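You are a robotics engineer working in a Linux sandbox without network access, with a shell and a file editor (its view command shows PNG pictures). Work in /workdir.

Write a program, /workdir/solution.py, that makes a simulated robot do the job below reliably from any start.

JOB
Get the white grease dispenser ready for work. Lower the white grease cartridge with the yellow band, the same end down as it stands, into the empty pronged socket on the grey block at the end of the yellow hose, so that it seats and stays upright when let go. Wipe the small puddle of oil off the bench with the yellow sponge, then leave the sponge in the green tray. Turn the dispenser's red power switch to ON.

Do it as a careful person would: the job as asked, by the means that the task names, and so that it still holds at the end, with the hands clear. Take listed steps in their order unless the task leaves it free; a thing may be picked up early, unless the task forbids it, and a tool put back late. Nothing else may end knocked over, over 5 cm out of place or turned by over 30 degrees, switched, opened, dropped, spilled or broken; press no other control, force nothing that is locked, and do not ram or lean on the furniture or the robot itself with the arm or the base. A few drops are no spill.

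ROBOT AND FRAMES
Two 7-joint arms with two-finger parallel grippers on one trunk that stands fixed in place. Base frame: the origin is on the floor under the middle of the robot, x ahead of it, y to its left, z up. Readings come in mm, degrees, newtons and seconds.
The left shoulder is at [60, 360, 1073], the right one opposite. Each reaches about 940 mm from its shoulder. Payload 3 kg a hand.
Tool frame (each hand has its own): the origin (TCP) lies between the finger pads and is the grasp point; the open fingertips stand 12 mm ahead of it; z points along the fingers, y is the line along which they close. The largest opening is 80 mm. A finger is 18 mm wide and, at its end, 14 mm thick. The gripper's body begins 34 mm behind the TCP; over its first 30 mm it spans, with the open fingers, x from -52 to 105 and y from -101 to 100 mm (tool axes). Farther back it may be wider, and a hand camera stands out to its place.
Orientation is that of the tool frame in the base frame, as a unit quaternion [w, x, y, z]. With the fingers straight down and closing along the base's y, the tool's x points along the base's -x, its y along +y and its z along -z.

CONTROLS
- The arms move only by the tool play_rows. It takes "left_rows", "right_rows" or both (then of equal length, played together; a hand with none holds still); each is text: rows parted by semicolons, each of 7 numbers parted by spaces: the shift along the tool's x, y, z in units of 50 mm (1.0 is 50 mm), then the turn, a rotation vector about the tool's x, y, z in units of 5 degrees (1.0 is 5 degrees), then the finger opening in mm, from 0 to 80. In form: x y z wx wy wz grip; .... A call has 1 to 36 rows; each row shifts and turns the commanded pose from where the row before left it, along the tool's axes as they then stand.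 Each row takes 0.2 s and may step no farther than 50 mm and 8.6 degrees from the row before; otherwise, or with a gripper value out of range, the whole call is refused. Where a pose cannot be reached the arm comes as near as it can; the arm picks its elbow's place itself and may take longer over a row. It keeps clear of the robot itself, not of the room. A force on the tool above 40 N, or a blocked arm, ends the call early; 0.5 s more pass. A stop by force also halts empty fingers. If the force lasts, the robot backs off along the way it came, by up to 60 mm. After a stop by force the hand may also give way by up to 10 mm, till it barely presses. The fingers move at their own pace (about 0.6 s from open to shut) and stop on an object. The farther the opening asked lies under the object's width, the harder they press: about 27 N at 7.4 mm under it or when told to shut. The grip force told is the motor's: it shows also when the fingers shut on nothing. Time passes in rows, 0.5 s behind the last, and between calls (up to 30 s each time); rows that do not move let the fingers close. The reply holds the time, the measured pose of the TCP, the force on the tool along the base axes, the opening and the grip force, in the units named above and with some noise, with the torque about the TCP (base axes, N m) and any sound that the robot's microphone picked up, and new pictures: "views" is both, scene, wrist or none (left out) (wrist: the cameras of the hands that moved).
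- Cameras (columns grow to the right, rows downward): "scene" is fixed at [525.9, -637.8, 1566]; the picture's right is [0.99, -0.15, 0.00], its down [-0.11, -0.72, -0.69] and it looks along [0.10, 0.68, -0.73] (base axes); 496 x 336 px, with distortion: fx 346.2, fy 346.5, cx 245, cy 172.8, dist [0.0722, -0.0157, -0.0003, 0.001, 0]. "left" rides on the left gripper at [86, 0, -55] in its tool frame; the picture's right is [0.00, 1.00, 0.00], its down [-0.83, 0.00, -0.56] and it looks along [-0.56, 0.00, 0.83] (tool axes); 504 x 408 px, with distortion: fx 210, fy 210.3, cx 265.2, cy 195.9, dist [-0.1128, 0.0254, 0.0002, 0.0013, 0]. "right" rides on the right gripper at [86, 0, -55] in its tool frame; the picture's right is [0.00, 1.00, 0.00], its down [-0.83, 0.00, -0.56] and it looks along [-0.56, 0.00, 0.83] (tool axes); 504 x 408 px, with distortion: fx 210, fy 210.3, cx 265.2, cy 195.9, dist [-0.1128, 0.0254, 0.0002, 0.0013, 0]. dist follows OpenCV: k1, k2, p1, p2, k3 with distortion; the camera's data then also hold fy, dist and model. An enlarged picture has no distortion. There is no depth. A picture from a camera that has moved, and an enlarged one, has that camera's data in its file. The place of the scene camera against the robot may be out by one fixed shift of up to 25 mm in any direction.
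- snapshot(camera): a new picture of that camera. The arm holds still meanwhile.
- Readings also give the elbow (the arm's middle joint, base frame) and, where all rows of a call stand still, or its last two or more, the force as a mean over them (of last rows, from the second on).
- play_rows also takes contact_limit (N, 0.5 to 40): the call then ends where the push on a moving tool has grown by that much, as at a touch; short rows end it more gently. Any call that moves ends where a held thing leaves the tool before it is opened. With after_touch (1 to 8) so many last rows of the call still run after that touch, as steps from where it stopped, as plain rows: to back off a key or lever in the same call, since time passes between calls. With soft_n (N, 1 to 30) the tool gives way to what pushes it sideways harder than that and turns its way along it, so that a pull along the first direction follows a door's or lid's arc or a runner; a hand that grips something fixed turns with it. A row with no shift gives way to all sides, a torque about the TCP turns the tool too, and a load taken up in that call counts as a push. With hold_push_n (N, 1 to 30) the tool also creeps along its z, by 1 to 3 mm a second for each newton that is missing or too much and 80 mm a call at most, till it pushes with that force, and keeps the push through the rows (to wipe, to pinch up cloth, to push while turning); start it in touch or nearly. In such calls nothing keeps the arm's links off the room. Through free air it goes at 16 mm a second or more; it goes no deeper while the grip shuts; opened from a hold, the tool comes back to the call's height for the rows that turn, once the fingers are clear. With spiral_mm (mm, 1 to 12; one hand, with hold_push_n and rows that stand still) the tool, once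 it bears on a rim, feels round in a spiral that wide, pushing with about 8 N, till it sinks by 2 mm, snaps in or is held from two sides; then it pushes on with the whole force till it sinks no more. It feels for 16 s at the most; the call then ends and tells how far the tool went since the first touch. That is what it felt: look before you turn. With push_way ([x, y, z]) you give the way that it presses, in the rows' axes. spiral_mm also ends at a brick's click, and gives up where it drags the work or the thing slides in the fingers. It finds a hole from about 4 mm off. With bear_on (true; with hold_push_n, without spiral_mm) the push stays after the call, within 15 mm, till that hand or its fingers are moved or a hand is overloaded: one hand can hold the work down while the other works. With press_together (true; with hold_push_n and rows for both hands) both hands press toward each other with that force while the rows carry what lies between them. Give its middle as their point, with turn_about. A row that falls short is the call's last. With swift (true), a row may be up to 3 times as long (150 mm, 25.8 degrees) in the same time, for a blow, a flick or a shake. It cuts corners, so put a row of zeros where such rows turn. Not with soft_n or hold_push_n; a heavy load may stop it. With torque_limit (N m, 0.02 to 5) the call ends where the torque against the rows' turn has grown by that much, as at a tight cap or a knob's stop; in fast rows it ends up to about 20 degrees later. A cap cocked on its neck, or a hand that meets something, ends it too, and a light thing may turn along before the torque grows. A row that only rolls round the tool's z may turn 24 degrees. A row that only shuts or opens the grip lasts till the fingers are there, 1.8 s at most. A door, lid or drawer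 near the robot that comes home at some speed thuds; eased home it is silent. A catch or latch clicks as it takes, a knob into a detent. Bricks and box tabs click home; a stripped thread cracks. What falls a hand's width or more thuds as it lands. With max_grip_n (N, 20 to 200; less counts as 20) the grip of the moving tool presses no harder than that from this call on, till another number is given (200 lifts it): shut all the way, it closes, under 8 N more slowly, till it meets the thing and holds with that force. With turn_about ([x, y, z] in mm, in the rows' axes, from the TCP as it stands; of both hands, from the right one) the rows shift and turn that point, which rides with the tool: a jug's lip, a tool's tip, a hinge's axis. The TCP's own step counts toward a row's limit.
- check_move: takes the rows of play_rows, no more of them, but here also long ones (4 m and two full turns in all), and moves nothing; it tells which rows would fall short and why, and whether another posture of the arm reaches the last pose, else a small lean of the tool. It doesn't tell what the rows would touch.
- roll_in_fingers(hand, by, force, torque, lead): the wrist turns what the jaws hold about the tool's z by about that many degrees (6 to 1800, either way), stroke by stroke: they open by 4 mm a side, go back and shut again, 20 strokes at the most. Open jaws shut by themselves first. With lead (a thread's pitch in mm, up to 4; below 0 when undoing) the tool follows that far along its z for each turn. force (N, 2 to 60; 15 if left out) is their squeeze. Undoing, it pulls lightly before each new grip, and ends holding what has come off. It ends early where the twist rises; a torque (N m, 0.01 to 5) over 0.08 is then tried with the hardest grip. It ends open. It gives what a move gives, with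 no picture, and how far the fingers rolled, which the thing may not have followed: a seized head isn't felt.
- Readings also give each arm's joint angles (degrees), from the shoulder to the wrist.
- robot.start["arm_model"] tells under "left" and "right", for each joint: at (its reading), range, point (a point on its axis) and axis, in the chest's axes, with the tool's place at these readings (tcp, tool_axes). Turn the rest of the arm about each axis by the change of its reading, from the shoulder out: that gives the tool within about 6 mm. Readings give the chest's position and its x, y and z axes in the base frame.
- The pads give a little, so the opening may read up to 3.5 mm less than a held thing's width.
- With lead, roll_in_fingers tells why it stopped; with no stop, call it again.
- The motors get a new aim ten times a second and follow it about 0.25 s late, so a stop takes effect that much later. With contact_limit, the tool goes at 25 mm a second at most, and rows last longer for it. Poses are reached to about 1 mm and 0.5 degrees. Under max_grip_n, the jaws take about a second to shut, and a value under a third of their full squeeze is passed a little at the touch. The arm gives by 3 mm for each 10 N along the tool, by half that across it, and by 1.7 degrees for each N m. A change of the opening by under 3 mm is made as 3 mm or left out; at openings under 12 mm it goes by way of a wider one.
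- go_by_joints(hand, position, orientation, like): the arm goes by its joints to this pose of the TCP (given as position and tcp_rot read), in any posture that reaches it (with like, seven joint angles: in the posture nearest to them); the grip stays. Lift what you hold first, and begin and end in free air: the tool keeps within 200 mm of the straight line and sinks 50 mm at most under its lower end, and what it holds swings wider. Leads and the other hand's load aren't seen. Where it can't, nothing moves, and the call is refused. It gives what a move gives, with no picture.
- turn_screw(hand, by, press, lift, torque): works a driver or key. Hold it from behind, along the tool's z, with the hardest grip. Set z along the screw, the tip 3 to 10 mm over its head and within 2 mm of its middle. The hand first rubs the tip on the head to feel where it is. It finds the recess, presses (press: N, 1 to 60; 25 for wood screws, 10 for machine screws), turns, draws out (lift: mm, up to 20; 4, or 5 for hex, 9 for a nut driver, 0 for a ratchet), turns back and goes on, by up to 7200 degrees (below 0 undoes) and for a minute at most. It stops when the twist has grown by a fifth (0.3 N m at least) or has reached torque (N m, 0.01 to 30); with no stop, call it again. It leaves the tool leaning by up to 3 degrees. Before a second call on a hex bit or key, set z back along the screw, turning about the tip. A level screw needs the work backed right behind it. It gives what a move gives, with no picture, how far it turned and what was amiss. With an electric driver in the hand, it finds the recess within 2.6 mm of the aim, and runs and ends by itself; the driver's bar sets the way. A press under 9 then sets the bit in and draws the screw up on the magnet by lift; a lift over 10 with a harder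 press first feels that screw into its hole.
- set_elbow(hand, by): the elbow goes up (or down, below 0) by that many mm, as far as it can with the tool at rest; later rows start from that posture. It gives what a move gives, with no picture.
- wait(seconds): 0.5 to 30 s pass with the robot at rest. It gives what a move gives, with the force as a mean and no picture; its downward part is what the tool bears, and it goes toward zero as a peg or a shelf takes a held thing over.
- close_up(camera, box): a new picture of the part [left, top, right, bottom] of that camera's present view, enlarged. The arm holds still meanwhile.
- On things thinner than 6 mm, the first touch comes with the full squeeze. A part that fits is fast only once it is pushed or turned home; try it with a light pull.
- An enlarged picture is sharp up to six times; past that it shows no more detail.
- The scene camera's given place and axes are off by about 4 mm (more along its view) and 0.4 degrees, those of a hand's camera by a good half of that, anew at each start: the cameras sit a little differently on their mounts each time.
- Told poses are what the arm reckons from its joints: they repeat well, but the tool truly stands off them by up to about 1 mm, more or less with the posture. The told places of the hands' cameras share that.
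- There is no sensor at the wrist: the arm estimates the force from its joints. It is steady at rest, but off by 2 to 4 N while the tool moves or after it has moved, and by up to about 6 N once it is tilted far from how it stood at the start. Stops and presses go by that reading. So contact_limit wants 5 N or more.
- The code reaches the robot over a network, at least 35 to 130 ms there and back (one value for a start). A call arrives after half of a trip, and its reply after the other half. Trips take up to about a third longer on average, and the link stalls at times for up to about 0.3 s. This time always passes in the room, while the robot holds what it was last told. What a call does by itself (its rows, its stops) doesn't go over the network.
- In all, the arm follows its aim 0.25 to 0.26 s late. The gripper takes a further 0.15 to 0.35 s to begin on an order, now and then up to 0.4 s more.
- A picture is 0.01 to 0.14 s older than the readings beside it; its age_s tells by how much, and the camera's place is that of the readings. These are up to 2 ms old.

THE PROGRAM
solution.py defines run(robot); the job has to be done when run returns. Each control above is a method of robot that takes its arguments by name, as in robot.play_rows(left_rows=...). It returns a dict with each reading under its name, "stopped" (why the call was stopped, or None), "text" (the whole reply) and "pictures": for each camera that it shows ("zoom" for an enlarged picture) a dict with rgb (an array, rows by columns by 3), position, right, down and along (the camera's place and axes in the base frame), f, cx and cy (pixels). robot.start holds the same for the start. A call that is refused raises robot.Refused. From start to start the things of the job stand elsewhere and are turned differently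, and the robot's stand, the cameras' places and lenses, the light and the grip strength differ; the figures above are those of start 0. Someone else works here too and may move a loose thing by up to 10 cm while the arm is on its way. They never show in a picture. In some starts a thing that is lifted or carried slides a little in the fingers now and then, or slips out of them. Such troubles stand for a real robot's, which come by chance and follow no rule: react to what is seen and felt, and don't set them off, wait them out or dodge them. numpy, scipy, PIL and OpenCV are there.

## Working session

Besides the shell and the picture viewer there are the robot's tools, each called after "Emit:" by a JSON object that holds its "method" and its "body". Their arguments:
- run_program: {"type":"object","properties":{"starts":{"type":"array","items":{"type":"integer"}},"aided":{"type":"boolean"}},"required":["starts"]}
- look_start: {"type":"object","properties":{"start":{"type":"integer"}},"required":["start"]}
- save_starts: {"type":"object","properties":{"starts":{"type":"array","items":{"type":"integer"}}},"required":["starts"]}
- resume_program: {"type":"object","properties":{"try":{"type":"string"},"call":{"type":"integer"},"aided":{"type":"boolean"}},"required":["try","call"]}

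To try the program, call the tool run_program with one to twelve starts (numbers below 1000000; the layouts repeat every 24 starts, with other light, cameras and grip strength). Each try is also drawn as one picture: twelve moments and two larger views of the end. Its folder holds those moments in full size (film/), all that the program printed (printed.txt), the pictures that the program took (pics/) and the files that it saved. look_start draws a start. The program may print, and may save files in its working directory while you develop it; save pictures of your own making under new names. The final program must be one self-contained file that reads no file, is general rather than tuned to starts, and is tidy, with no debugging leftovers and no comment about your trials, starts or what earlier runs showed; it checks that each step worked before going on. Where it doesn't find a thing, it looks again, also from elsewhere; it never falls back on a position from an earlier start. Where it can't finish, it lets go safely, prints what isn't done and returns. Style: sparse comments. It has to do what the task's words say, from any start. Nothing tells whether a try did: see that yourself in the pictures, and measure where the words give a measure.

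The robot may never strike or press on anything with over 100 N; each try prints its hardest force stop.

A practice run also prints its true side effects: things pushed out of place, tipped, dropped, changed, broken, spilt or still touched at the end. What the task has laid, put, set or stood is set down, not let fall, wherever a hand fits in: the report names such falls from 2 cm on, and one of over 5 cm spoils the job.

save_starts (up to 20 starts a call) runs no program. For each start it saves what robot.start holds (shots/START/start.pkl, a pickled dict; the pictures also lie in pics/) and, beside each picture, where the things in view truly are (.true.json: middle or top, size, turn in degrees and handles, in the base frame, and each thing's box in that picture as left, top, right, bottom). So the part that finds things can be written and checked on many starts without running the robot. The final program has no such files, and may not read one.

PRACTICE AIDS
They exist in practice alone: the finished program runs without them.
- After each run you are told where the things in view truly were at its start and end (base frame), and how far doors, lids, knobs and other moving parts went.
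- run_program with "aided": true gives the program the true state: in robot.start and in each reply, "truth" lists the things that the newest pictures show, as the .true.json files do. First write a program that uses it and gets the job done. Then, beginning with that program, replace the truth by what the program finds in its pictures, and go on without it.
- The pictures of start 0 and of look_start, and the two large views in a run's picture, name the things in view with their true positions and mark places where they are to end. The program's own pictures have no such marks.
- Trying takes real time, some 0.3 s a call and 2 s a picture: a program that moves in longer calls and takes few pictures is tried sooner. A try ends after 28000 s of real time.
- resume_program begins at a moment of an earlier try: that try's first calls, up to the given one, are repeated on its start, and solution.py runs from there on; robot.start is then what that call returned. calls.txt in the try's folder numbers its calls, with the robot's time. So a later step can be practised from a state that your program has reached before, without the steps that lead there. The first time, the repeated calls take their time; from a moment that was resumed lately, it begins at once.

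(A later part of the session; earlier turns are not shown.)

```bash
cd /workdir/dev; sed -n 420,540p parts/2_vision.py; cat parts/3_arm.py
```

```text
                sunk = pic.on_hand and occluders.gap(placed(tube, [30 * Z, 95 * Z])) < 12
                found.append((tube, score - 0.25 * sunk))
    tube, score = max(found, key=lambda fit: fit[1], default=(None, 0))
    if 0.3 < score < 0.85 and pic.on_hand:
        leaning, better = fit_free_tube(pic, tube, occluders)
        if better > max(score + 0.15, 0.8) and abs(placed(leaning, TUBE_POINTS)[:, 2].min() - PLATE) < 32:
            return leaning
    return tube if score > 0.62 else None


def fit_flat_box(pic, mask, shape, top, occluders):
    """Fit place and yaw of a box-like thing to its mask; returns its pose on the floor plane and the overlap."""
    (x, y), (a, b), yaw = cv2.minAreaRect(pic.at_height(outline(mask), top)[:, :2].astype(np.float32))
    yaw += 0 if a > b else 90
    parts = [(mask, lambda v: placed(flat_pose(*v), shape))]
    fits = [fit_outlines(pic, [x, y, yaw + extra], parts, occluders) for extra in (0, 90)]
    values, misfit = min(fits, key=lambda fit: fit[1])
    pose = flat_pose(*values)
    if misfit > 1.5 + 3 * pic.scale(placed(pose, top * Z)) or pic.sees(placed(pose, shape)).mean() < 0.6:
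        return pose, 0.0
    return pose, overlap(pic, mask, placed(pose, shape))


def tray_blobs(pic, station):
    mask = pic.tray & ~pic.cover(placed(station, corners(*STATION['button'])), 1)
    mask = opened(cv2.morphologyEx(mask.astype(np.uint8), cv2.MORPH_CLOSE, disc(2)), 2)
    return [blob for blob, middle in blobs(mask, 400, 3) if in_work_area(station, pic.at_height(middle, BENCH + 25)[0])]


def find_tray(pic, station):
    """The tray's pose (origin under its middle), or None."""
    shape, occluders = TRAY_OUTLINE + BENCH * Z, station_boxes(station)
    found = [fit_flat_box(pic, blob, shape, BENCH + 40, occluders) for blob in tray_blobs(pic, station)]
    tray, match = max(found, key=lambda fit: fit[1], default=(None, 0))
    return shifted(tray, BENCH * Z) if match > 0.7 else None


def tray_stands(pic, station, tray):
    """Whether a close, partial view agrees with the tray's pose: its rim is there, and nothing of it beyond."""
    x, y, z = TRAY * [0.5, 0.5, 1]
    shares = []
    for by in (-5, 16):
        rim = lattice((-x - by, -y - by, z - 3), (x + by, y + by, z + 7), 10)
        rim = placed(tray, rim[(rim[:, 2] < z) & (np.abs(rim[:, :2]) > [x + by - 1, y + by - 1]).any(1)])
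        shares.append(share(pic.pick(grown(pic.tray, 3), pic.project(rim)), pic.sees(rim, station_boxes(station))))
    return shares[0] > 0.8 and shares[1] < 0.3


def find_sponge(pic, station, tube=None):
    """The sponge's pose (origin in its middle), lying flat or on a side, or None."""
    mask, occluders, found = pic.yellow & (pic.blue_ratio < 0.48), station_boxes(station), []
    if tube is not None:
        mask &= ~pic.cover(placed(tube, TUBE_POINTS), 2)
        occluders += tube_boxes(tube)
    for blob, middle in blobs(opened(mask, 2), 80, 4):
        spot = pic.at_height(middle, BENCH + 35)[0]
        if not in_work_area(station, spot):
            continue
        for lie, doubt in ((np.eye(3), 0.0), (turn(X, 90), 0.05), (turn(Y, 90), 0.05)):
            size = np.abs(lie) @ SPONGE
            for ground in {BENCH, ground_under(station, spot)}:
                shape = corners(*upright_bounds(size - 1.5)) + ground * Z
                pose, match = fit_flat_box(pic, blob, shape, ground + size[2], occluders)
                sunk = ground < ground_under(station, pose[0])
                found.append(((pose[0] + (ground + size[2] / 2) * Z, pose[1] @ lie), match - doubt - 0.1 * sunk))
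    sponge, match = max(found, key=lambda fit: fit[1], default=(None, 0))
    return sponge if match > 0.66 else None


def find_oil(pic, station, occluders, middle, reach, depth, least):
    """The olive patches within reach of the middle, largest first, and the mat that was in view; all as points.

    A patch is short of blue by depth against the mat, over at least this many square mm.
    """
    x, y = np.meshgrid(*[np.arange(-reach, reach, 1.5)] * 2)
    points = np.stack([middle[0] + x, middle[1] + y, np.full_like(x, BENCH)], -1)
    pixels, sight = pic.project(points), points - pic.eye
    warm = pic.yellow | pic.orange | (pic.red_ratio > 0.8) & (pic.blue_ratio < 0.68)
    foreign = warm | pic.tray & (pic.red_ratio < 0.38)
    mat = pic.pick(pic.green & (pic.red_ratio > 0.44), pixels) & ~grown(pic.pick(opened(foreign, 1), pixels), 6)
    mat &= -sight[..., 2] > 0.4 * np.linalg.norm(sight, axis=-1)
    mat &= ~grown(~pic.sees(points.reshape(-1, 3), occluders).reshape(x.shape), 3)
    mat &= local(station, points)[..., 0] > BENCH_FRONT + 6
    if mat.sum() < 500:
        return [], points[mat]
    colour = cv2.GaussianBlur(pic.sample(pic.rgb, pixels) * mat[..., None], (0, 0), 1.0) + 1e-3
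    blue = np.log(colour[..., 2] / colour[..., 1])
    tint = (np.median(blue[mat]) - blue) * mat
    return [points[blob] for blob, _ in blobs(tint > depth, least / 1.5 ** 2)], points[mat]


def find_knob(pic, station):
    """The middle of the dispenser knob's face and its pointer's angle, clockwise from straight up; or None."""
    def knob_at(v):
        return placed(station, KNOB_FACE + [0, v[0], v[1]]), station[1] @ turn(Y, 90)

    body = rings(KNOB_RADIUS, (0, KNOB_LENGTH))
    scale = pic.scale(knob_at((0, 0))[0])
    near = pic.cover(placed(knob_at((0, 0)), body), 12 * scale)
    red = opened(near & pic.clear & (pic.red_ratio > 1.7), 1)
    if red.sum() < 0.5 * np.pi * (KNOB_RADIUS * scale) ** 2:
        return None
    values, misfit = fit_outlines(pic, [0, 0], [(red, lambda v: placed(knob_at(v), body))])
    if misfit > 1 + 2.5 * scale:
        return None
    face = knob_at(values)[0]
    right, up = np.meshgrid(*[np.linspace(-11, 11, 67)] * 2)
    points = face + np.stack([np.full_like(up, -0.5), -right, up], -1) @ station[1].T
    paleness = pic.sample(1 / pic.red_ratio, pic.project(points))
    pointer = blobs((paleness > np.median(paleness) + 0.3) & (np.hypot(right, up) < 11), 60, 1)
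    if not pointer:
        return None
    strip = np.c_[up[pointer[0][0]], right[pointer[0][0]]]
    way = np.linalg.eigh(np.cov(strip.T))[1][:, 1]
    return knob_at((values[0], 0))[0], heading(way * np.sign(way @ strip.mean(0)))


class Setback(Exception):
    """Something didn't go as planned; the step looks again and starts over."""


class Blocked(Setback):
    """The arm's model can't make this move."""


Posture = collections.namedtuple('Posture', 'joints pose opening load')
HAND_POINTS = np.vstack([lattice(low, high, 13) for low, high in HAND])
CAMERA_PLACE, CAMERA_ALONG, CAMERA_UP = np.array([86.0, 0, -55]), np.array([-0.56, 0, 0.83]), np.array([0.83, 0, 0.56])
NOTHING = np.zeros((0, 3))


@functools.lru_cache(None)
def hand_points(opening):
    return np.vstack([HAND_POINTS] + [lattice(low, high, 10) for low, high in finger_bounds(opening)])


def hand_gap(poses, room, opening, load=NOTHING):
    """The least clearance of the hand and its load at the poses; negative if the hand meets the bench."""
    hand = np.vstack([placed(pose, hand_points(round(opening))) for pose in poses])
    if hand[:, 2].min() < BENCH + 2:
        return -1.0
    return room.gap(np.vstack([hand] + [placed(pose, load) for pose in poses]))


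def steps_between(start, end, length, degrees):
    """Evenly spaced poses from after start up to end."""
    shift, twist = end[0] - start[0], spin_between(start[1], end[1])
    count = int(np.ceil(max(np.linalg.norm(shift) / length, np.degrees(np.linalg.norm(twist)) / degrees, 1e-9)))
    return [(start[0] + shift * i / count, spin(twist * i / count) @ start[1]) for i in range(1, count + 1)]


def apart(a, b):
    """The distance between two poses, with a turn counted at a radius of 100 mm."""
    return max(np.linalg.norm(a[0] - b[0]), 100 * np.linalg.norm(spin_between(a[1], b[1])))


def backed(pose, distance):
    return shifted(pose, -distance * pose[1][:, 2])


class Arm:
    """One arm: a model to rehearse moves on, and the calls that make them."""

    def __init__(self, robot, side):
        self.robot, self.side = robot, side
        model = robot.start['arm_model'][side]
        chest = (np.array(robot.start['chest position'], float), np.array(robot.start['chest axes'], float).T)
        self.zero, self.limits = np.radians(model['at']), np.radians(model['range'])
        self.pivots = placed(chest, model['point'])
        self.hinges = np.array([unit(chest[1] @ axis) for axis in model['axis']])
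        tool_axes = Rotation.from_matrix(chest[1] @ np.array(model['tool_axes']).T).as_matrix()
        self.tool = (placed(chest, model['tcp']), tool_axes)
        self.shoulder = self.pivots[0]
        self.opening = self.opening_before = 80.0
        self.holding, self.in_hand, self.load = None, None, NOTHING
        self.missed = []
        self.note(robot.start)

    def note(self, reply):
        w, x, y, z = reply[f'{self.side}_tcp_rot']
        self.pose = (np.array(reply[f'{self.side}_position'], float), Rotation.from_quat([x, y, z, w]).as_matrix())
        self.joints = np.radians(reply[f'{self.side}_joint angles'])
        self.width = reply[f'{self.side}_gripper_width']
        log(setattr(self, 'grip', reply[f'{self.side}_grip_force']))
        return reply

    @property
    def posture(self):
        return Posture(self.joints, self.pose, self.opening, self.load)

    def forward(self, joints):
        rotation, shift, pivots, hinges = np.eye(3), np.zeros(3), [], []
        for pivot, hinge, by in zip(self.pivots, self.hinges, joints - self.zero):
            pivots.append(rotation @ pivot + shift)
            hinges.append(rotation @ hinge)
            rotation = rotation @ spin(hinge * by)
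            shift = pivots[-1] - rotation @ pivot
        return (rotation @ self.tool[0] + shift, rotation @ self.tool[1]), np.array(pivots), np.array(hinges)

    def solve(self, joints, pose):
        """The nearest joint angles for a pose close by, as the robot picks them, and balls around its links."""
        start = joints
        for _ in range(6):
            (position, rotation), pivots, hinges = self.forward(joints)
            miss = np.r_[(pose[0] - position) / 300, cv2.Rodrigues(pose[1] @ rotation.T)[0].ravel()]
            if np.abs(miss).max() < 0.002:
                room = np.minimum(joints - self.limits[:, 0], self.limits[:, 1] - joints)
                outward = np.abs(joints - self.limits.mean(1)) > np.abs(start - self.limits.mean(1))
                if (outward & (room < np.radians(4))).any() or np.abs(joints - start).max() > 0.4:
                    break
                elbow, wrist = pivots[3], pivots[5]
                balls = [*np.linspace(elbow, wrist, 8), *np.linspace(placed(pose, -160 * Z), placed(pose, -250 * Z), 4)]
                balls += [wrist + side * hinges[5] + back * (elbow - wrist) for side in (-65, 65) for back in (0, 0.25)]
                return joints, np.array(balls)
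            jacobian = np.vstack([np.cross(hinges, position - pivots).T / 300, hinges.T])
            joints = joints + jacobian.T @ np.linalg.solve(jacobian @ jacobian.T + 1e-4 * np.eye(6), miss)
        raise Blocked('out of reach')

    def reach_left(self, pose):
        """How much farther the wrist could stretch at this pose."""
        x, y, z = local(pose, self.shoulder)
        return 719 - np.hypot(np.hypot(x, y) - 88, z + 207)

    def glide(self, posture, path, room, need=3.0):
        """Rehearse straight moves through the path's poses; returns the posture at the end."""
        poses = [p for a, b in zip([posture.pose] + path, path) for p in steps_between(a, b, 15, 4)]
        if hand_gap(poses, room, posture.opening, posture.load) < need:
            raise Blocked('no room for the hand')
        if sum(any(apart(pose, missed) < 10 for pose in poses) for missed in self.missed) > 1:
            raise Blocked('the arm keeps falling short there')
        joints, links = posture.joints, []
        for pose in poses:
            joints, balls = self.solve(joints, pose)
            links.append(balls)
        links = np.vstack(links)
        if room.gap(links, 55) < 3 or links[:, 2].min() < BENCH + 60:
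            raise Blocked('no room for the arm')
        return posture._replace(joints=joints, pose=path[-1])

    def route(self, posture, goal, room):
        """A free way to the goal: straight, or by way of raised and drawn-back poses. Returns (path, posture)."""
        start = posture.pose
        ends = [hand_gap([pose], room, posture.opening, posture.load) for pose in (start, goal)]
        if ends[1] < 3 or self.reach_left(goal) < 0:
            raise Blocked('goal not free')
        need = min(20.0, 0.8 * min(ends))

        def aside(pose, up, back):
            return shifted(pose, up * Z + back * unit((self.shoulder - pose[0]) * [1, 1, 0]))

        detours = [(50, 0), (20, 90), (100, 60), (90, 180), (200, 120)]
        paths = [[goal]] + [[aside(start, *d), aside(goal, *d), goal] for d in detours]
        for detour in detours[2:]:
            first, last = aside(start, *detour), aside(goal, *detour)
            between = (first[0] + last[0]) / 2
            facing = aim(heading(between - self.shoulder), 75)
            if len(posture.load):
                facing = turn(Z, heading(facing[:, 1]) - heading(start[1][:, 1])) @ start[1]
            paths.append([first, (between, facing), last, goal])
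        for path in paths:
            try:
                return path, self.glide(posture, path, room, need)
            except Blocked:
                pass
        raise Blocked('no free way')

    def send(self, rows, **options):
        text = ';'.join(' '.join(f'{value:.4f}' for value in row) for row in rows)
        return self.note(self.robot.play_rows(**{f'{self.side}_rows': text}, **options))

    def play(self, path, length=35.0, degrees=6.5, **options):
        """Move straight through the path's poses, pausing at each corner; returns why it was stopped, or None."""
        rows, at = [], self.pose
        for goal in path:
            if rows:
                rows.append([0, 0, 0, 0, 0, 0, self.opening])
            for pose in steps_between(at, goal, length, degrees):
                shift, rotation = relative(at, pose)
                rows.append([*(shift / 50), *(np.degrees(spin_between(np.eye(3), rotation)) / 5), self.opening])
                at = pose
        for first in range(0, len(rows), 36):
            reply = self.send(rows[first:first + 36], **options)
            log(self.side, 'play', len(rows), options, 'at', self.pose[0], 'err', self.pose[0] - path[-1][0], 'w', self.width, 'F', reply[f'{self.side}_contact_force'], 't', reply['clock'], (reply['stopped'] or '')[:90].replace('the force on the tool changed by as much as was','touch'), [l for l in reply['text'].split('\n') if 'heard' in l] or '')
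            self.check_hold(reply['stopped'] or '')
            if reply['stopped']:
                return reply['stopped']
        return None

    def check_hold(self, stopped):
        if self.holding and (self.width < 2.5 or 'left the tool' in stopped):
            what, self.holding, self.load = self.holding, None, NOTHING
            raise Setback(f'the {what} slipped out of the fingers')

    def move(self, path, length=35.0, degrees=6.5, within=2.5, **options):
        """Move through free air and make sure of arriving."""
        stopped = self.play(path, length, degrees, **options)
        if not stopped and within < apart(self.pose, path[-1]) < 20:
            stopped = self.play(path[-1:], 5, 2, **options)
        if apart(self.pose, path[-1]) > within + 2:
            self.missed.append(path[-1])
            raise Setback(f'the {self.side} hand fell short: {stopped}')

    def travel(self, goal, room):
        self.move(self.route(self.posture, goal, room)[0], *((22, 5) if self.holding else (35, 6.5)))

    def close_in(self, goal, room, within):
        if hand_gap(steps_between(self.pose, goal, 10, 4), room, self.opening) < 0.5:
            raise Blocked('no room for the hand')
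        self.move([goal], 12, within=within, contact_limit=12)

    def lower(self, goal, force):
        """Go down until the load touches, a little past the goal at most; returns the height over the goal."""
        for _ in range(3):
            before = self.pose[0][2]
            stopped = self.play([shifted(goal, -7 * Z)], 4, contact_limit=force)
            if not stopped or self.pose[0][2] - goal[0][2] < 2 or before - self.pose[0][2] < 2.5:
                break
        return self.pose[0][2] - goal[0][2]

    def set_fingers(self, opening, steps=1, **options):
        self.opening = opening
        widths = np.linspace(self.width, opening, steps + 1)[1:].clip(0, 80)
        self.send([[0, 0, 0, 0, 0, 0, width] for width in widths], **options)
        log(self.side, 'fingers', opening, self.width, self.grip)

    def hold(self, what, pose, points):
        self.holding, self.in_hand = what, relative(self.pose, pose)
        self.load = placed(self.in_hand, points)

    def grasp(self, what, least, most, force=200):
        self.opening_before = self.opening
        self.set_fingers(0, max_grip_n=force)
        if not least < self.width < most:
            raise Setback(f'the fingers closed to {self.width:.0f} mm, which is not the {what}')

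    def release(self, opening=None):
        self.holding, self.load = None, NOTHING
        self.set_fingers(opening or self.opening_before, 4)

    def picture(self, around=None, past_load=True):
        """A picture from the hand's camera; enlarged to the given points, if any."""
        own = (self.pose, self.width, self.load if past_load else NOTHING)
        pic = Picture(keep(self.robot.snapshot(camera=self.side)['pictures'][self.side], *own), *own)
        if around is None:
            return pic
        pixels, size = pic.project(around), np.array([pic.width, pic.height])
        half = size / 2 * np.clip((np.ptp(pixels, axis=0) / size).max(), 0.2, 1.0)
        middle = np.clip((pixels.min(0) + pixels.max(0)) / 2, half, size - half)
        box = [int(v) for v in (*(middle - half), *(middle + half))]
        return Picture(keep(self.robot.close_up(camera=self.side, box=box)['pictures']['zoom'], *own), *own)
```

```bash
cd /workdir/dev; sed -n 1,400p parts/4_job.py
```

```text
# Ways to hold the cartridge: pitch and roll against its axis, and depth under its top.
SEATING_HOLDS = [(pitch, 0, 19) for pitch in (20, 30, 40, 50, 60, 75, 90)]
STANDING_HOLDS = SEATING_HOLDS + [(0, 0, 30), (10, 0, 25), (0, 180, 30), (15, 180, 30), (30, 180, 19)]
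LYING_HOLDS = list(itertools.product((0, 17, -17, 32, -32, 50, -50), (0, 180), (11, 36, 62, 88, 115)))
LYING_AZIMUTHS = (0, 7, -7, 14, -14, 28, -28, 42, -42, 58, -58)
HANDY_PLACE = (-150, 150)
SPONGE_OPENING, SPONGE_HELD, SPONGE_SQUEEZE = 76.0, 25.0, 20
KNOB_OPENING, KNOB_GRIP = 48.0, 6.5


def best_first(scored, most):
    return [item for score, item in sorted(scored, key=lambda pair: -pair[0])[:most] if score > -np.inf]


def merit(arm, poses, room, opening, load=NOTHING):
    """How comfortable the poses are for the arm: room for the hand and reach to spare."""
    reach = min(arm.reach_left(pose) for pose in poses)
    if reach < 3:
        return -np.inf
    gap = hand_gap(poses, room, opening, load)
    return -np.inf if gap < 4 else -100 / min(gap, 25) - 60 / min(reach, 40)


def twist(arm, pose):
    return angle(pose[1][:, 1], arm.pose[1][:, 1]) / 90


def lean(tube):
    return angle(tube[1][:, 2], Z)


def lowest(pose, points):
    return placed(pose, points)[:, 2].min()


def lifted(pose, tube):
    """The pose raised until the cartridge clears the prongs."""
    return shifted(pose, max(PRONG_TOP + 22 - lowest(tube, TUBE_POINTS), 20) * Z)


def lies(tube):
    return lean(tube) > 60


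def tube_opening(tube):
    return 45.0 if lies(tube) else 60.0


def tube_holds(arm, tube, room, hold, along=None):
    """The best poses for one way of holding the cartridge, with their merit; along is a preferred direction."""
    pitch, roll, depth = hold
    scored = []
    for azimuth in LYING_AZIMUTHS if lies(tube) else range(0, 360, 10):
        inward = turn(Z, azimuth) @ X
        pose = composed(tube, ((TUBE_LENGTH - depth) * Z - 5 * lies(tube) * inward, aim(azimuth, pitch, roll)))
        if arm.reach_left(pose) > 3:
            awkward = abs(azimuth) / 5 if lies(tube) else angle(pose[1][:, 2], unit(pose[0] - arm.shoulder) - Z) / 60
            awkward += 0 if along is None else angle(inward, along) / 60
            scored.append((merit(arm, [pose, backed(pose, 45)], room, tube_opening(tube)) - awkward, pose))
    return [pair for pair in sorted(scored, key=lambda pair: -pair[0])[:7:2] if pair[0] > -np.inf]


def pose_for(arm, drop, target):
    """The pose near drop that puts the held cartridge on the target."""
    axis, rotation = drop[1] @ arm.in_hand[1][:, 2], drop[1]
    if angle(axis, target[1][:, 2]) > 1.5:
        rotation = swing(axis, target[1][:, 2]) @ rotation
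    return placed(target, 10 * Z) - rotation @ placed(arm.in_hand, 10 * Z), rotation


def rehearse_drop(arm, posture, drop, target, room, need=3.0):
    """Raise Blocked unless the arm can carry the cartridge to the target, let go and draw back."""
    posture = arm.route(posture, lifted(drop, target), room)[1]
    arm.glide(posture._replace(opening=tube_opening(target), load=NOTHING), [drop, backed(drop, 70)], room, need)


def sponge_grasps(sponge):
    """The two poses that take the sponge from above, across its narrower side."""
    height = np.abs(sponge[1][2]) @ SPONGE
    lengthwise = next(axis for axis in sponge[1].T if abs(axis[2]) < 0.7)
    position = sponge[0] + (max(22, height - 26) - height / 2) * Z
    return [(position, aim(heading(lengthwise) + half, 90)) for half in (0, 180)]


def resting(load, ground, azimuth):
    """The pose, fingers down, at which the load rests on this point."""
    return ground + load[:, 2].max() * Z, aim(azimuth, 90)


def wipe_strokes(oil, load, azimuth, way, overrun):
    """Poses that land the sponge beside the oil and draw it to and fro over all of it."""
    lane, footprint = np.cross(Z, way), load @ aim(azimuth, 90).T
    along, beside = oil @ way, oil @ lane
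    near, far = along.min() - (footprint @ way).max() - 5, along.max() + overrun
    spread = max(np.ptp(beside) / 2 - (footprint @ lane).max() + 14, 7)
    lanes = (beside.min() + beside.max()) / 2 + spread * np.array([0, 0, -1, -1, 1, 1, 0, 0])
    ends = [near, far, far, near] * 2
    return [resting(load, way * end + lane * offset + BENCH * Z, azimuth) for end, offset in zip(ends, lanes)]


class Job:
    def __init__(self, robot):
        self.robot = robot
        self.arms = [Arm(robot, side) for side in ('left', 'right')]
        self.station = self.surveyed = self.tube = self.sponge = self.tray = self.oil = self.working = None
        self.upset = False

    def room(self, *without):
        """Everything to keep clear of, but for the named things and those in a hand."""
        without += tuple(arm.holding for arm in self.arms)
        room = station_boxes(self.station, without)
        for name, pose, boxes in (('cartridge', self.tube, tube_boxes), ('sponge', self.sponge, sponge_boxes),
                                  ('tray', self.tray, tray_boxes)):
            if pose is not None and name not in without:
                room += boxes(pose)
        return room

    def at(self, x, y, z=BENCH):
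        return placed(self.station, (x, y, z))

    def nearest_first(self, point):
        return sorted(self.arms, key=lambda arm: np.linalg.norm(arm.shoulder - point))

    def free_spots(self, radius, near, *without):
        """Places on the open mat with at least this much room around them, the nearest first."""
        room = self.room(*without)
        spots = [self.at(x, y) for x in range(-270, 1, 30) for y in range(-240, 331, 30) if x - radius >= BENCH_FRONT]
        spots = [spot for spot in spots if room.gap(spot[None] + 15 * Z, far=radius) >= radius]
        return sorted(spots, key=lambda spot: np.linalg.norm(spot - near))

    def park(self, arm):
        outward = np.sign(arm.shoulder[1])
        for ahead, aside in ((340, 50), (380, -20), (300, 160)):
            goal = (arm.shoulder + [ahead, outward * aside, 90], aim(0, 90))
            with contextlib.suppress(Blocked):
                if apart(arm.pose, goal) > 10:
                    arm.travel(goal, self.room())
                return
        raise Setback(f'the {arm.side} arm finds no way back')

    def use(self, arm):
        """Clear the other arm out of this one's way."""
        if self.working is not arm:
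            self.park(self.arms[1 - self.arms.index(arm)])
            self.working = arm

    def reach_for(self, arm, grasp, distance, opening):
        self.use(arm)
        arm.set_fingers(opening)
        arm.travel(backed(grasp, distance), self.room())

    # Looking

    def scene(self):
        return Picture(keep(self.robot.snapshot(camera='scene')['pictures']['scene']))

    def look_at(self, target, distance, arms=None, pitches=(90, 75, 60, 45), bearing=None, high=0.15, around=None):
        """Bring a hand's camera to bear on the target, which appears above the picture's middle by high."""
        room, occluders = self.room(), station_boxes(self.station, ('left prong', 'right prong', 'knob'))
        for arm, farther in itertools.product(arms or self.nearest_first(target), (1.0, 1.3)):
            facing = heading(target - arm.shoulder) if bearing is None else bearing
            eye_to_target = farther * distance * unit(CAMERA_ALONG + high * CAMERA_UP)
            views = []
            for (rank, pitch), aside in itertools.product(enumerate(pitches), range(-75, 76, 15)):
                rotation = aim(facing + aside, pitch)
                pose = (target - rotation @ (CAMERA_PLACE + eye_to_target), rotation)
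                eye = placed(pose, CAMERA_PLACE)
                if arm.reach_left(pose) < 12 or occluders.hide(eye, target[None])[0]:
                    continue
                over_bench = not arm.holding or local(self.station, pose[0])[0] > BENCH_FRONT + 50
                if over_bench and hand_gap([pose], room, arm.opening, arm.load) > 22:
                    screened = 0 if around is None else tube_boxes(self.tube).hide(eye, around).mean()
                    views.append((-2 * rank - abs(aside) / 15 - 25 * max(screened - 0.1, 0), pose))
            for pose in best_first(views, 6):
                with contextlib.suppress(Blocked):
                    arm.route(arm.posture, pose, room)
                    self.use(arm)
                    arm.travel(pose, room)
                    return arm.picture(around)
        raise Blocked('no place to look from')

    def search(self, what, finder, last, arms=None, middle=np.zeros(3), **view):
        """Find a thing where it was last seen, or else from elsewhere; the answer comes from a look straight at it."""
        def hints():
            yield last
            yield finder(self.scene())
            for x, y in ((-120, 170), (-210, -280), (-200, 420), (60, 170), (-120, -100), (-220, -500)):
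                with contextlib.suppress(Blocked):
                    yield finder(self.look_at(self.at(x, y, BENCH + 20), 380, arms))

        for found in hints():
            with contextlib.suppress(Blocked):
                for _ in range(3):
                    if found is not None:
                        before, found = found, finder(self.look_at(placed(found, middle) + 15 * Z, 300, arms, **view))
                        if found is not None and np.linalg.norm(found[0] - before[0]) < 45:
                            log('found', what, found[0], local(self.station, found[0]), heading(found[1][:, 0]), found[1][:, 2])
                            return found
        raise Setback(f'the {what} is nowhere to be seen')

    def survey(self):
        """Find the station, and roughly the loose things."""
        for swivel in (35, -70, 35):
            pictures = [arm.picture() for arm in self.arms] + [self.scene()]
            self.station = self.surveyed = find_station(pictures)
            if self.station is not None:
                break
            for arm in self.arms:
                arm.move([(arm.pose[0] + 10 * Z, turn(Z, swivel) @ arm.pose[1])])
        else:
            raise Setback('the dispenser is nowhere to be seen')

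        def best_view(finder, *known):
            found = [(pic, finder(pic, self.station, *known)) for pic in pictures]
            scored = [(pic.on_hand - np.linalg.norm(pic.ideal(pose[0])) / 2, pose) for pic, pose in found if pose]
            return next(iter(best_first(scored, 1)), None)

        self.tube = best_view(find_tube)
        self.sponge = best_view(find_sponge, self.tube)
        self.tray = best_view(find_tray)
        log('station', self.station[0], heading(self.station[1][:, 0]))

    # The cartridge

    def socket(self):
        return self.at(0, 0, SEAT), np.eye(3)

    def measure_socket(self, arm, drop):
        """The seat as this hand's camera sees it from the side of approach, so that the camera's offset cancels."""
        around = placed(self.station, lattice((-105, -75, BENCH), (70, 70, SEAT), 30))
        bearing = heading(np.cross(drop[1][:, 1], Z))
        for aside in (0, -30, 30):
            pic = self.look_at(self.at(0, 0, SEAT), 200, [arm], (65, 75, 55), bearing + aside, 0.2, around)
            found = find_socket(pic, self.station, self.tube)
            if found is not None:
                log('socket', found[0], heading(found[1][:, 0]))
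                known = np.array(flat_values(self.surveyed))
                self.station = flat_pose(*(known + (flat_values(found) - known) * [0.5, 0.5, 0.15]))
                return placed(found, SEAT * Z), np.eye(3)
        raise Setback('the socket is not where the dispenser should have it')

    def tube_in_socket(self, pic):
        occluders = station_boxes(self.station)
        if tube_score(pic, self.socket(), occluders) < 0.35:
            return None
        tube, score = fit_free_tube(pic, self.socket(), occluders)
        log('in socket', local(self.station, tube[0]), tube[1][:, 2], score)
        return tube if score > 0.6 else None

    def locate_tube(self):
        self.tube = self.search('cartridge', lambda pic: self.tube_in_socket(pic) or find_tube(pic, self.station),
                                self.tube, middle=45 * Z, pitches=(75, 60, 90, 45))

    def rehearse_pick(self, arm, grasp):
        """The arm's posture once it has lifted the cartridge with this grasp, or None."""
        room, posture = self.room('cartridge'), arm.posture._replace(opening=tube_opening(self.tube))
        try:
            posture = arm.glide(arm.route(posture, backed(grasp, 80), self.room())[1], [grasp], room)
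            posture = arm.glide(posture._replace(opening=37), [lifted(grasp, self.tube)], room)
        except Blocked:
            return None
        return posture._replace(load=local(grasp, placed(self.tube, TUBE_POINTS)))

    def plan_tube(self, targets, holds):
        """An arm, a grasp and a pose to let go at for the first target that can be served, and that target; or None."""
        room, picked = self.room('cartridge'), {}
        grasps = {(arm, hold): tube_holds(arm, self.tube, room, hold) for arm in self.arms for hold in holds}
        for target in targets:
            options, along = [], None if lies(target) else self.station[1][:, 0]
            for (arm, hold), takes in grasps.items():
                takes = [(score, grasp) for score, grasp in takes if picked.get(id(grasp), True)]
                drops = tube_holds(arm, target, room, hold, along) if takes else []
                oddness = abs(hold[2] - TUBE_LENGTH / 2) / 30 if lies(target) else abs(hold[0] - 45) / 30 + hold[1] / 90
                options += [(a + b - oddness, (arm, grasp, drop)) for a, grasp in takes for b, drop in drops]
            for arm, grasp, drop in best_first(options, 60):
                if id(grasp) not in picked:
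                    picked[id(grasp)] = self.rehearse_pick(arm, grasp)
                with contextlib.suppress(Blocked):
                    if picked[id(grasp)]:
                        rehearse_drop(arm, picked[id(grasp)], drop, target, room)
                        log('plan', arm.side, 'grasp', grasp[1][:, 2], 'x', grasp[1][:, 0], 'at', local(self.tube, grasp[0]), 'gap', hand_gap([grasp], room, tube_opening(self.tube)), 'drop', drop[1][:, 2], 'to', target[0], target[1][:, 2])
                        return arm, grasp, drop, target
        return None

    def plan_staging(self):
        """A plan that takes the cartridge to a handier place, for when no grasp takes it straight to the socket."""
        spots = self.free_spots(75, self.at(*HANDY_PLACE), 'cartridge')[:13:4]
        standing = [(spot, np.eye(3)) for spot in spots]
        lying = [lying_tube([*spot[:2], heading(spot - self.nearest_first(spot)[0].shoulder) + aside])
                 for aside in (90, -90, 45, -45, 0, 135, -135, 180) for spot in spots]
        for targets, holds in ((standing, STANDING_HOLDS), (lying if lies(self.tube) else [], LYING_HOLDS)):
            plan = self.plan_tube([target for target in targets if apart(target, self.tube) > 40], holds)
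            if plan:
                return plan
        raise Setback('no grasp reaches the cartridge')

    def pick_tube(self, arm, grasp):
        """Close in on the cartridge, looking again on the way, and lift it."""
        self.reach_for(arm, grasp, 80, tube_opening(self.tube))
        grip = local(self.tube, grasp[0])
        for distance, leeway in ((40, 17), (0, 8)):
            pic = arm.picture()
            tube, score = fit_free_tube(pic, self.tube, station_boxes(self.station))
            shift = placed(tube, grip) - grasp[0]
            log('closing in', tube[0], shift, score)
            if score < 0.6 or np.linalg.norm(shift) > leeway:
                self.tube = find_tube(pic, self.station) or self.tube
                raise Setback('the cartridge has moved')
            if lies(self.tube):
                shift[2] = max(shift[2], BENCH - lowest(self.tube, TUBE_POINTS))
            grasp, self.tube = shifted(grasp, shift), shifted(self.tube, shift)
            arm.close_in(backed(grasp, distance), self.room('cartridge'), 1.2)
        arm.grasp('cartridge', 31, 42)
        arm.hold('cartridge', self.tube, TUBE_POINTS)
        arm.move([lifted(arm.pose, self.tube)], 12)

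    @staticmethod
    def watch_tube(arm):
        """See how the cartridge sits in the fingers, unless the camera looks along it; returns whether it has slid."""
        if not 35 < angle(local(arm.in_hand, CAMERA_PLACE) - TUBE_LENGTH / 2 * Z, Z) < 140:
            return False
        tube, score = fit_held_tube(arm.picture(past_load=False), arm.pose, arm.in_hand)
        slide = local(arm.pose, tube[0]) - arm.in_hand[0]
        log('in hand', slide, 'grip', local(arm.pose, placed(tube, 105 * Z)), tube[1][:, 2], score)
        if score > 0.55:
            arm.hold('cartridge', tube, TUBE_POINTS)
        return score > 0.55 and np.linalg.norm(slide) > 2.5

    def carry_tube(self, arm, drop, target):
        """Bring the cartridge over the target, turned about its axis if need be; returns the pose to let go at."""
        room = self.room()
        self.watch_tube(arm)
        for by in (0, 12, -12, 25, -25, 45, -45):
            pose = pose_for(arm, (drop[0], turn(target[1][:, 2], by) @ drop[1]), target)
            with contextlib.suppress(Blocked):
                rehearse_drop(arm, arm.posture, pose, target, room, 1.0)
                log('carry', by)
                arm.travel(lifted(pose, target), room)
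                return pose
        raise Blocked('no way to set the cartridge down')

    def put_tube(self, arm, drop, target):
        """Carry the cartridge over the target, lower it until it bears there, and let go."""
        drop = self.carry_tube(arm, drop, target)
        bearing_height = lowest(target, TUBE_POINTS) + (8 if target[0][2] > PLATE else 28)
        nudges = [(0, 0, 0), (0, 2.5, 0), (0, -2.5, 0), (4, 0, 0), (-4, 0, 0), (0, 5, 0), (0, -5, 0)]
        for _ in range(8):
            self.watch_tube(arm)
            goal = shifted(pose_for(arm, drop, target), self.station[1] @ nudges[0])
            arm.glide(arm.posture._replace(load=NOTHING), [shifted(goal, 45 * Z), goal], self.room(), 0.5)
            arm.move([shifted(goal, 45 * Z)], 8, 3, within=0.9)
            arm.lower(goal, 6)
            slid = self.watch_tube(arm)
            tube = composed(arm.pose, arm.in_hand)
            log('foot', tube[0] - target[0])
            if lowest(tube, TUBE_POINTS) < bearing_height and angle(tube[1][:, 2], target[1][:, 2]) < 4:
                self.tube = target
                arm.release(tube_opening(target))
                arm.move([backed(arm.pose, 70)], 10)
                return
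            nudges = nudges if slid else nudges[1:] + nudges[:1]
            arm.move([lifted(arm.pose, tube)], 10)
        raise Setback('the cartridge does not go down')

    def seat_cartridge(self):
        """Put the cartridge into the socket, and again, less fussily each time, if it stands off centre."""
        tolerances = [4.5, 6, 8, 11, 11]
        for _ in range(5):
            self.locate_tube()
            plan = self.plan_tube([self.socket()], SEATING_HOLDS)
            arm, grasp, drop, target = plan or self.plan_staging()
            target = self.measure_socket(arm, drop) if plan else target
            self.pick_tube(arm, grasp)
            self.put_tube(arm, drop, target)
            tube = self.tube_in_socket(arm.picture()) if plan else None
            log('seated', tube and tube[0] - target[0])
            if tube and lean(tube) < 4:
                x, y, z = tube[0] - target[0]
                if np.hypot(x, y) < tolerances.pop(0) and z < 7:
                    return
        raise Setback('the cartridge is not seated')

    # The sponge

    def locate_sponge(self, arms=None):
        self.sponge = self.search('sponge', lambda pic: find_sponge(pic, self.station, self.tube), self.sponge, arms)

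    def locate_tray(self, arms=None, high=0.15):
        self.tray = self.search('tray', lambda pic: find_tray(pic, self.station), self.tray, arms, high=high)

    def sponge_load(self):
        return local(sponge_grasps(self.sponge)[0], placed(self.sponge, SPONGE_POINTS))

    def plan_sponge(self, arms):
        """The first of the arms that can take the sponge, and its grasp."""
        room = self.room('sponge')
        for arm in arms:
            scored = [(merit(arm, [grasp, backed(grasp, 60)], room, SPONGE_OPENING) - twist(arm, grasp), grasp)
                      for grasp in sponge_grasps(self.sponge)]
            for grasp in best_first(scored, 2):
```

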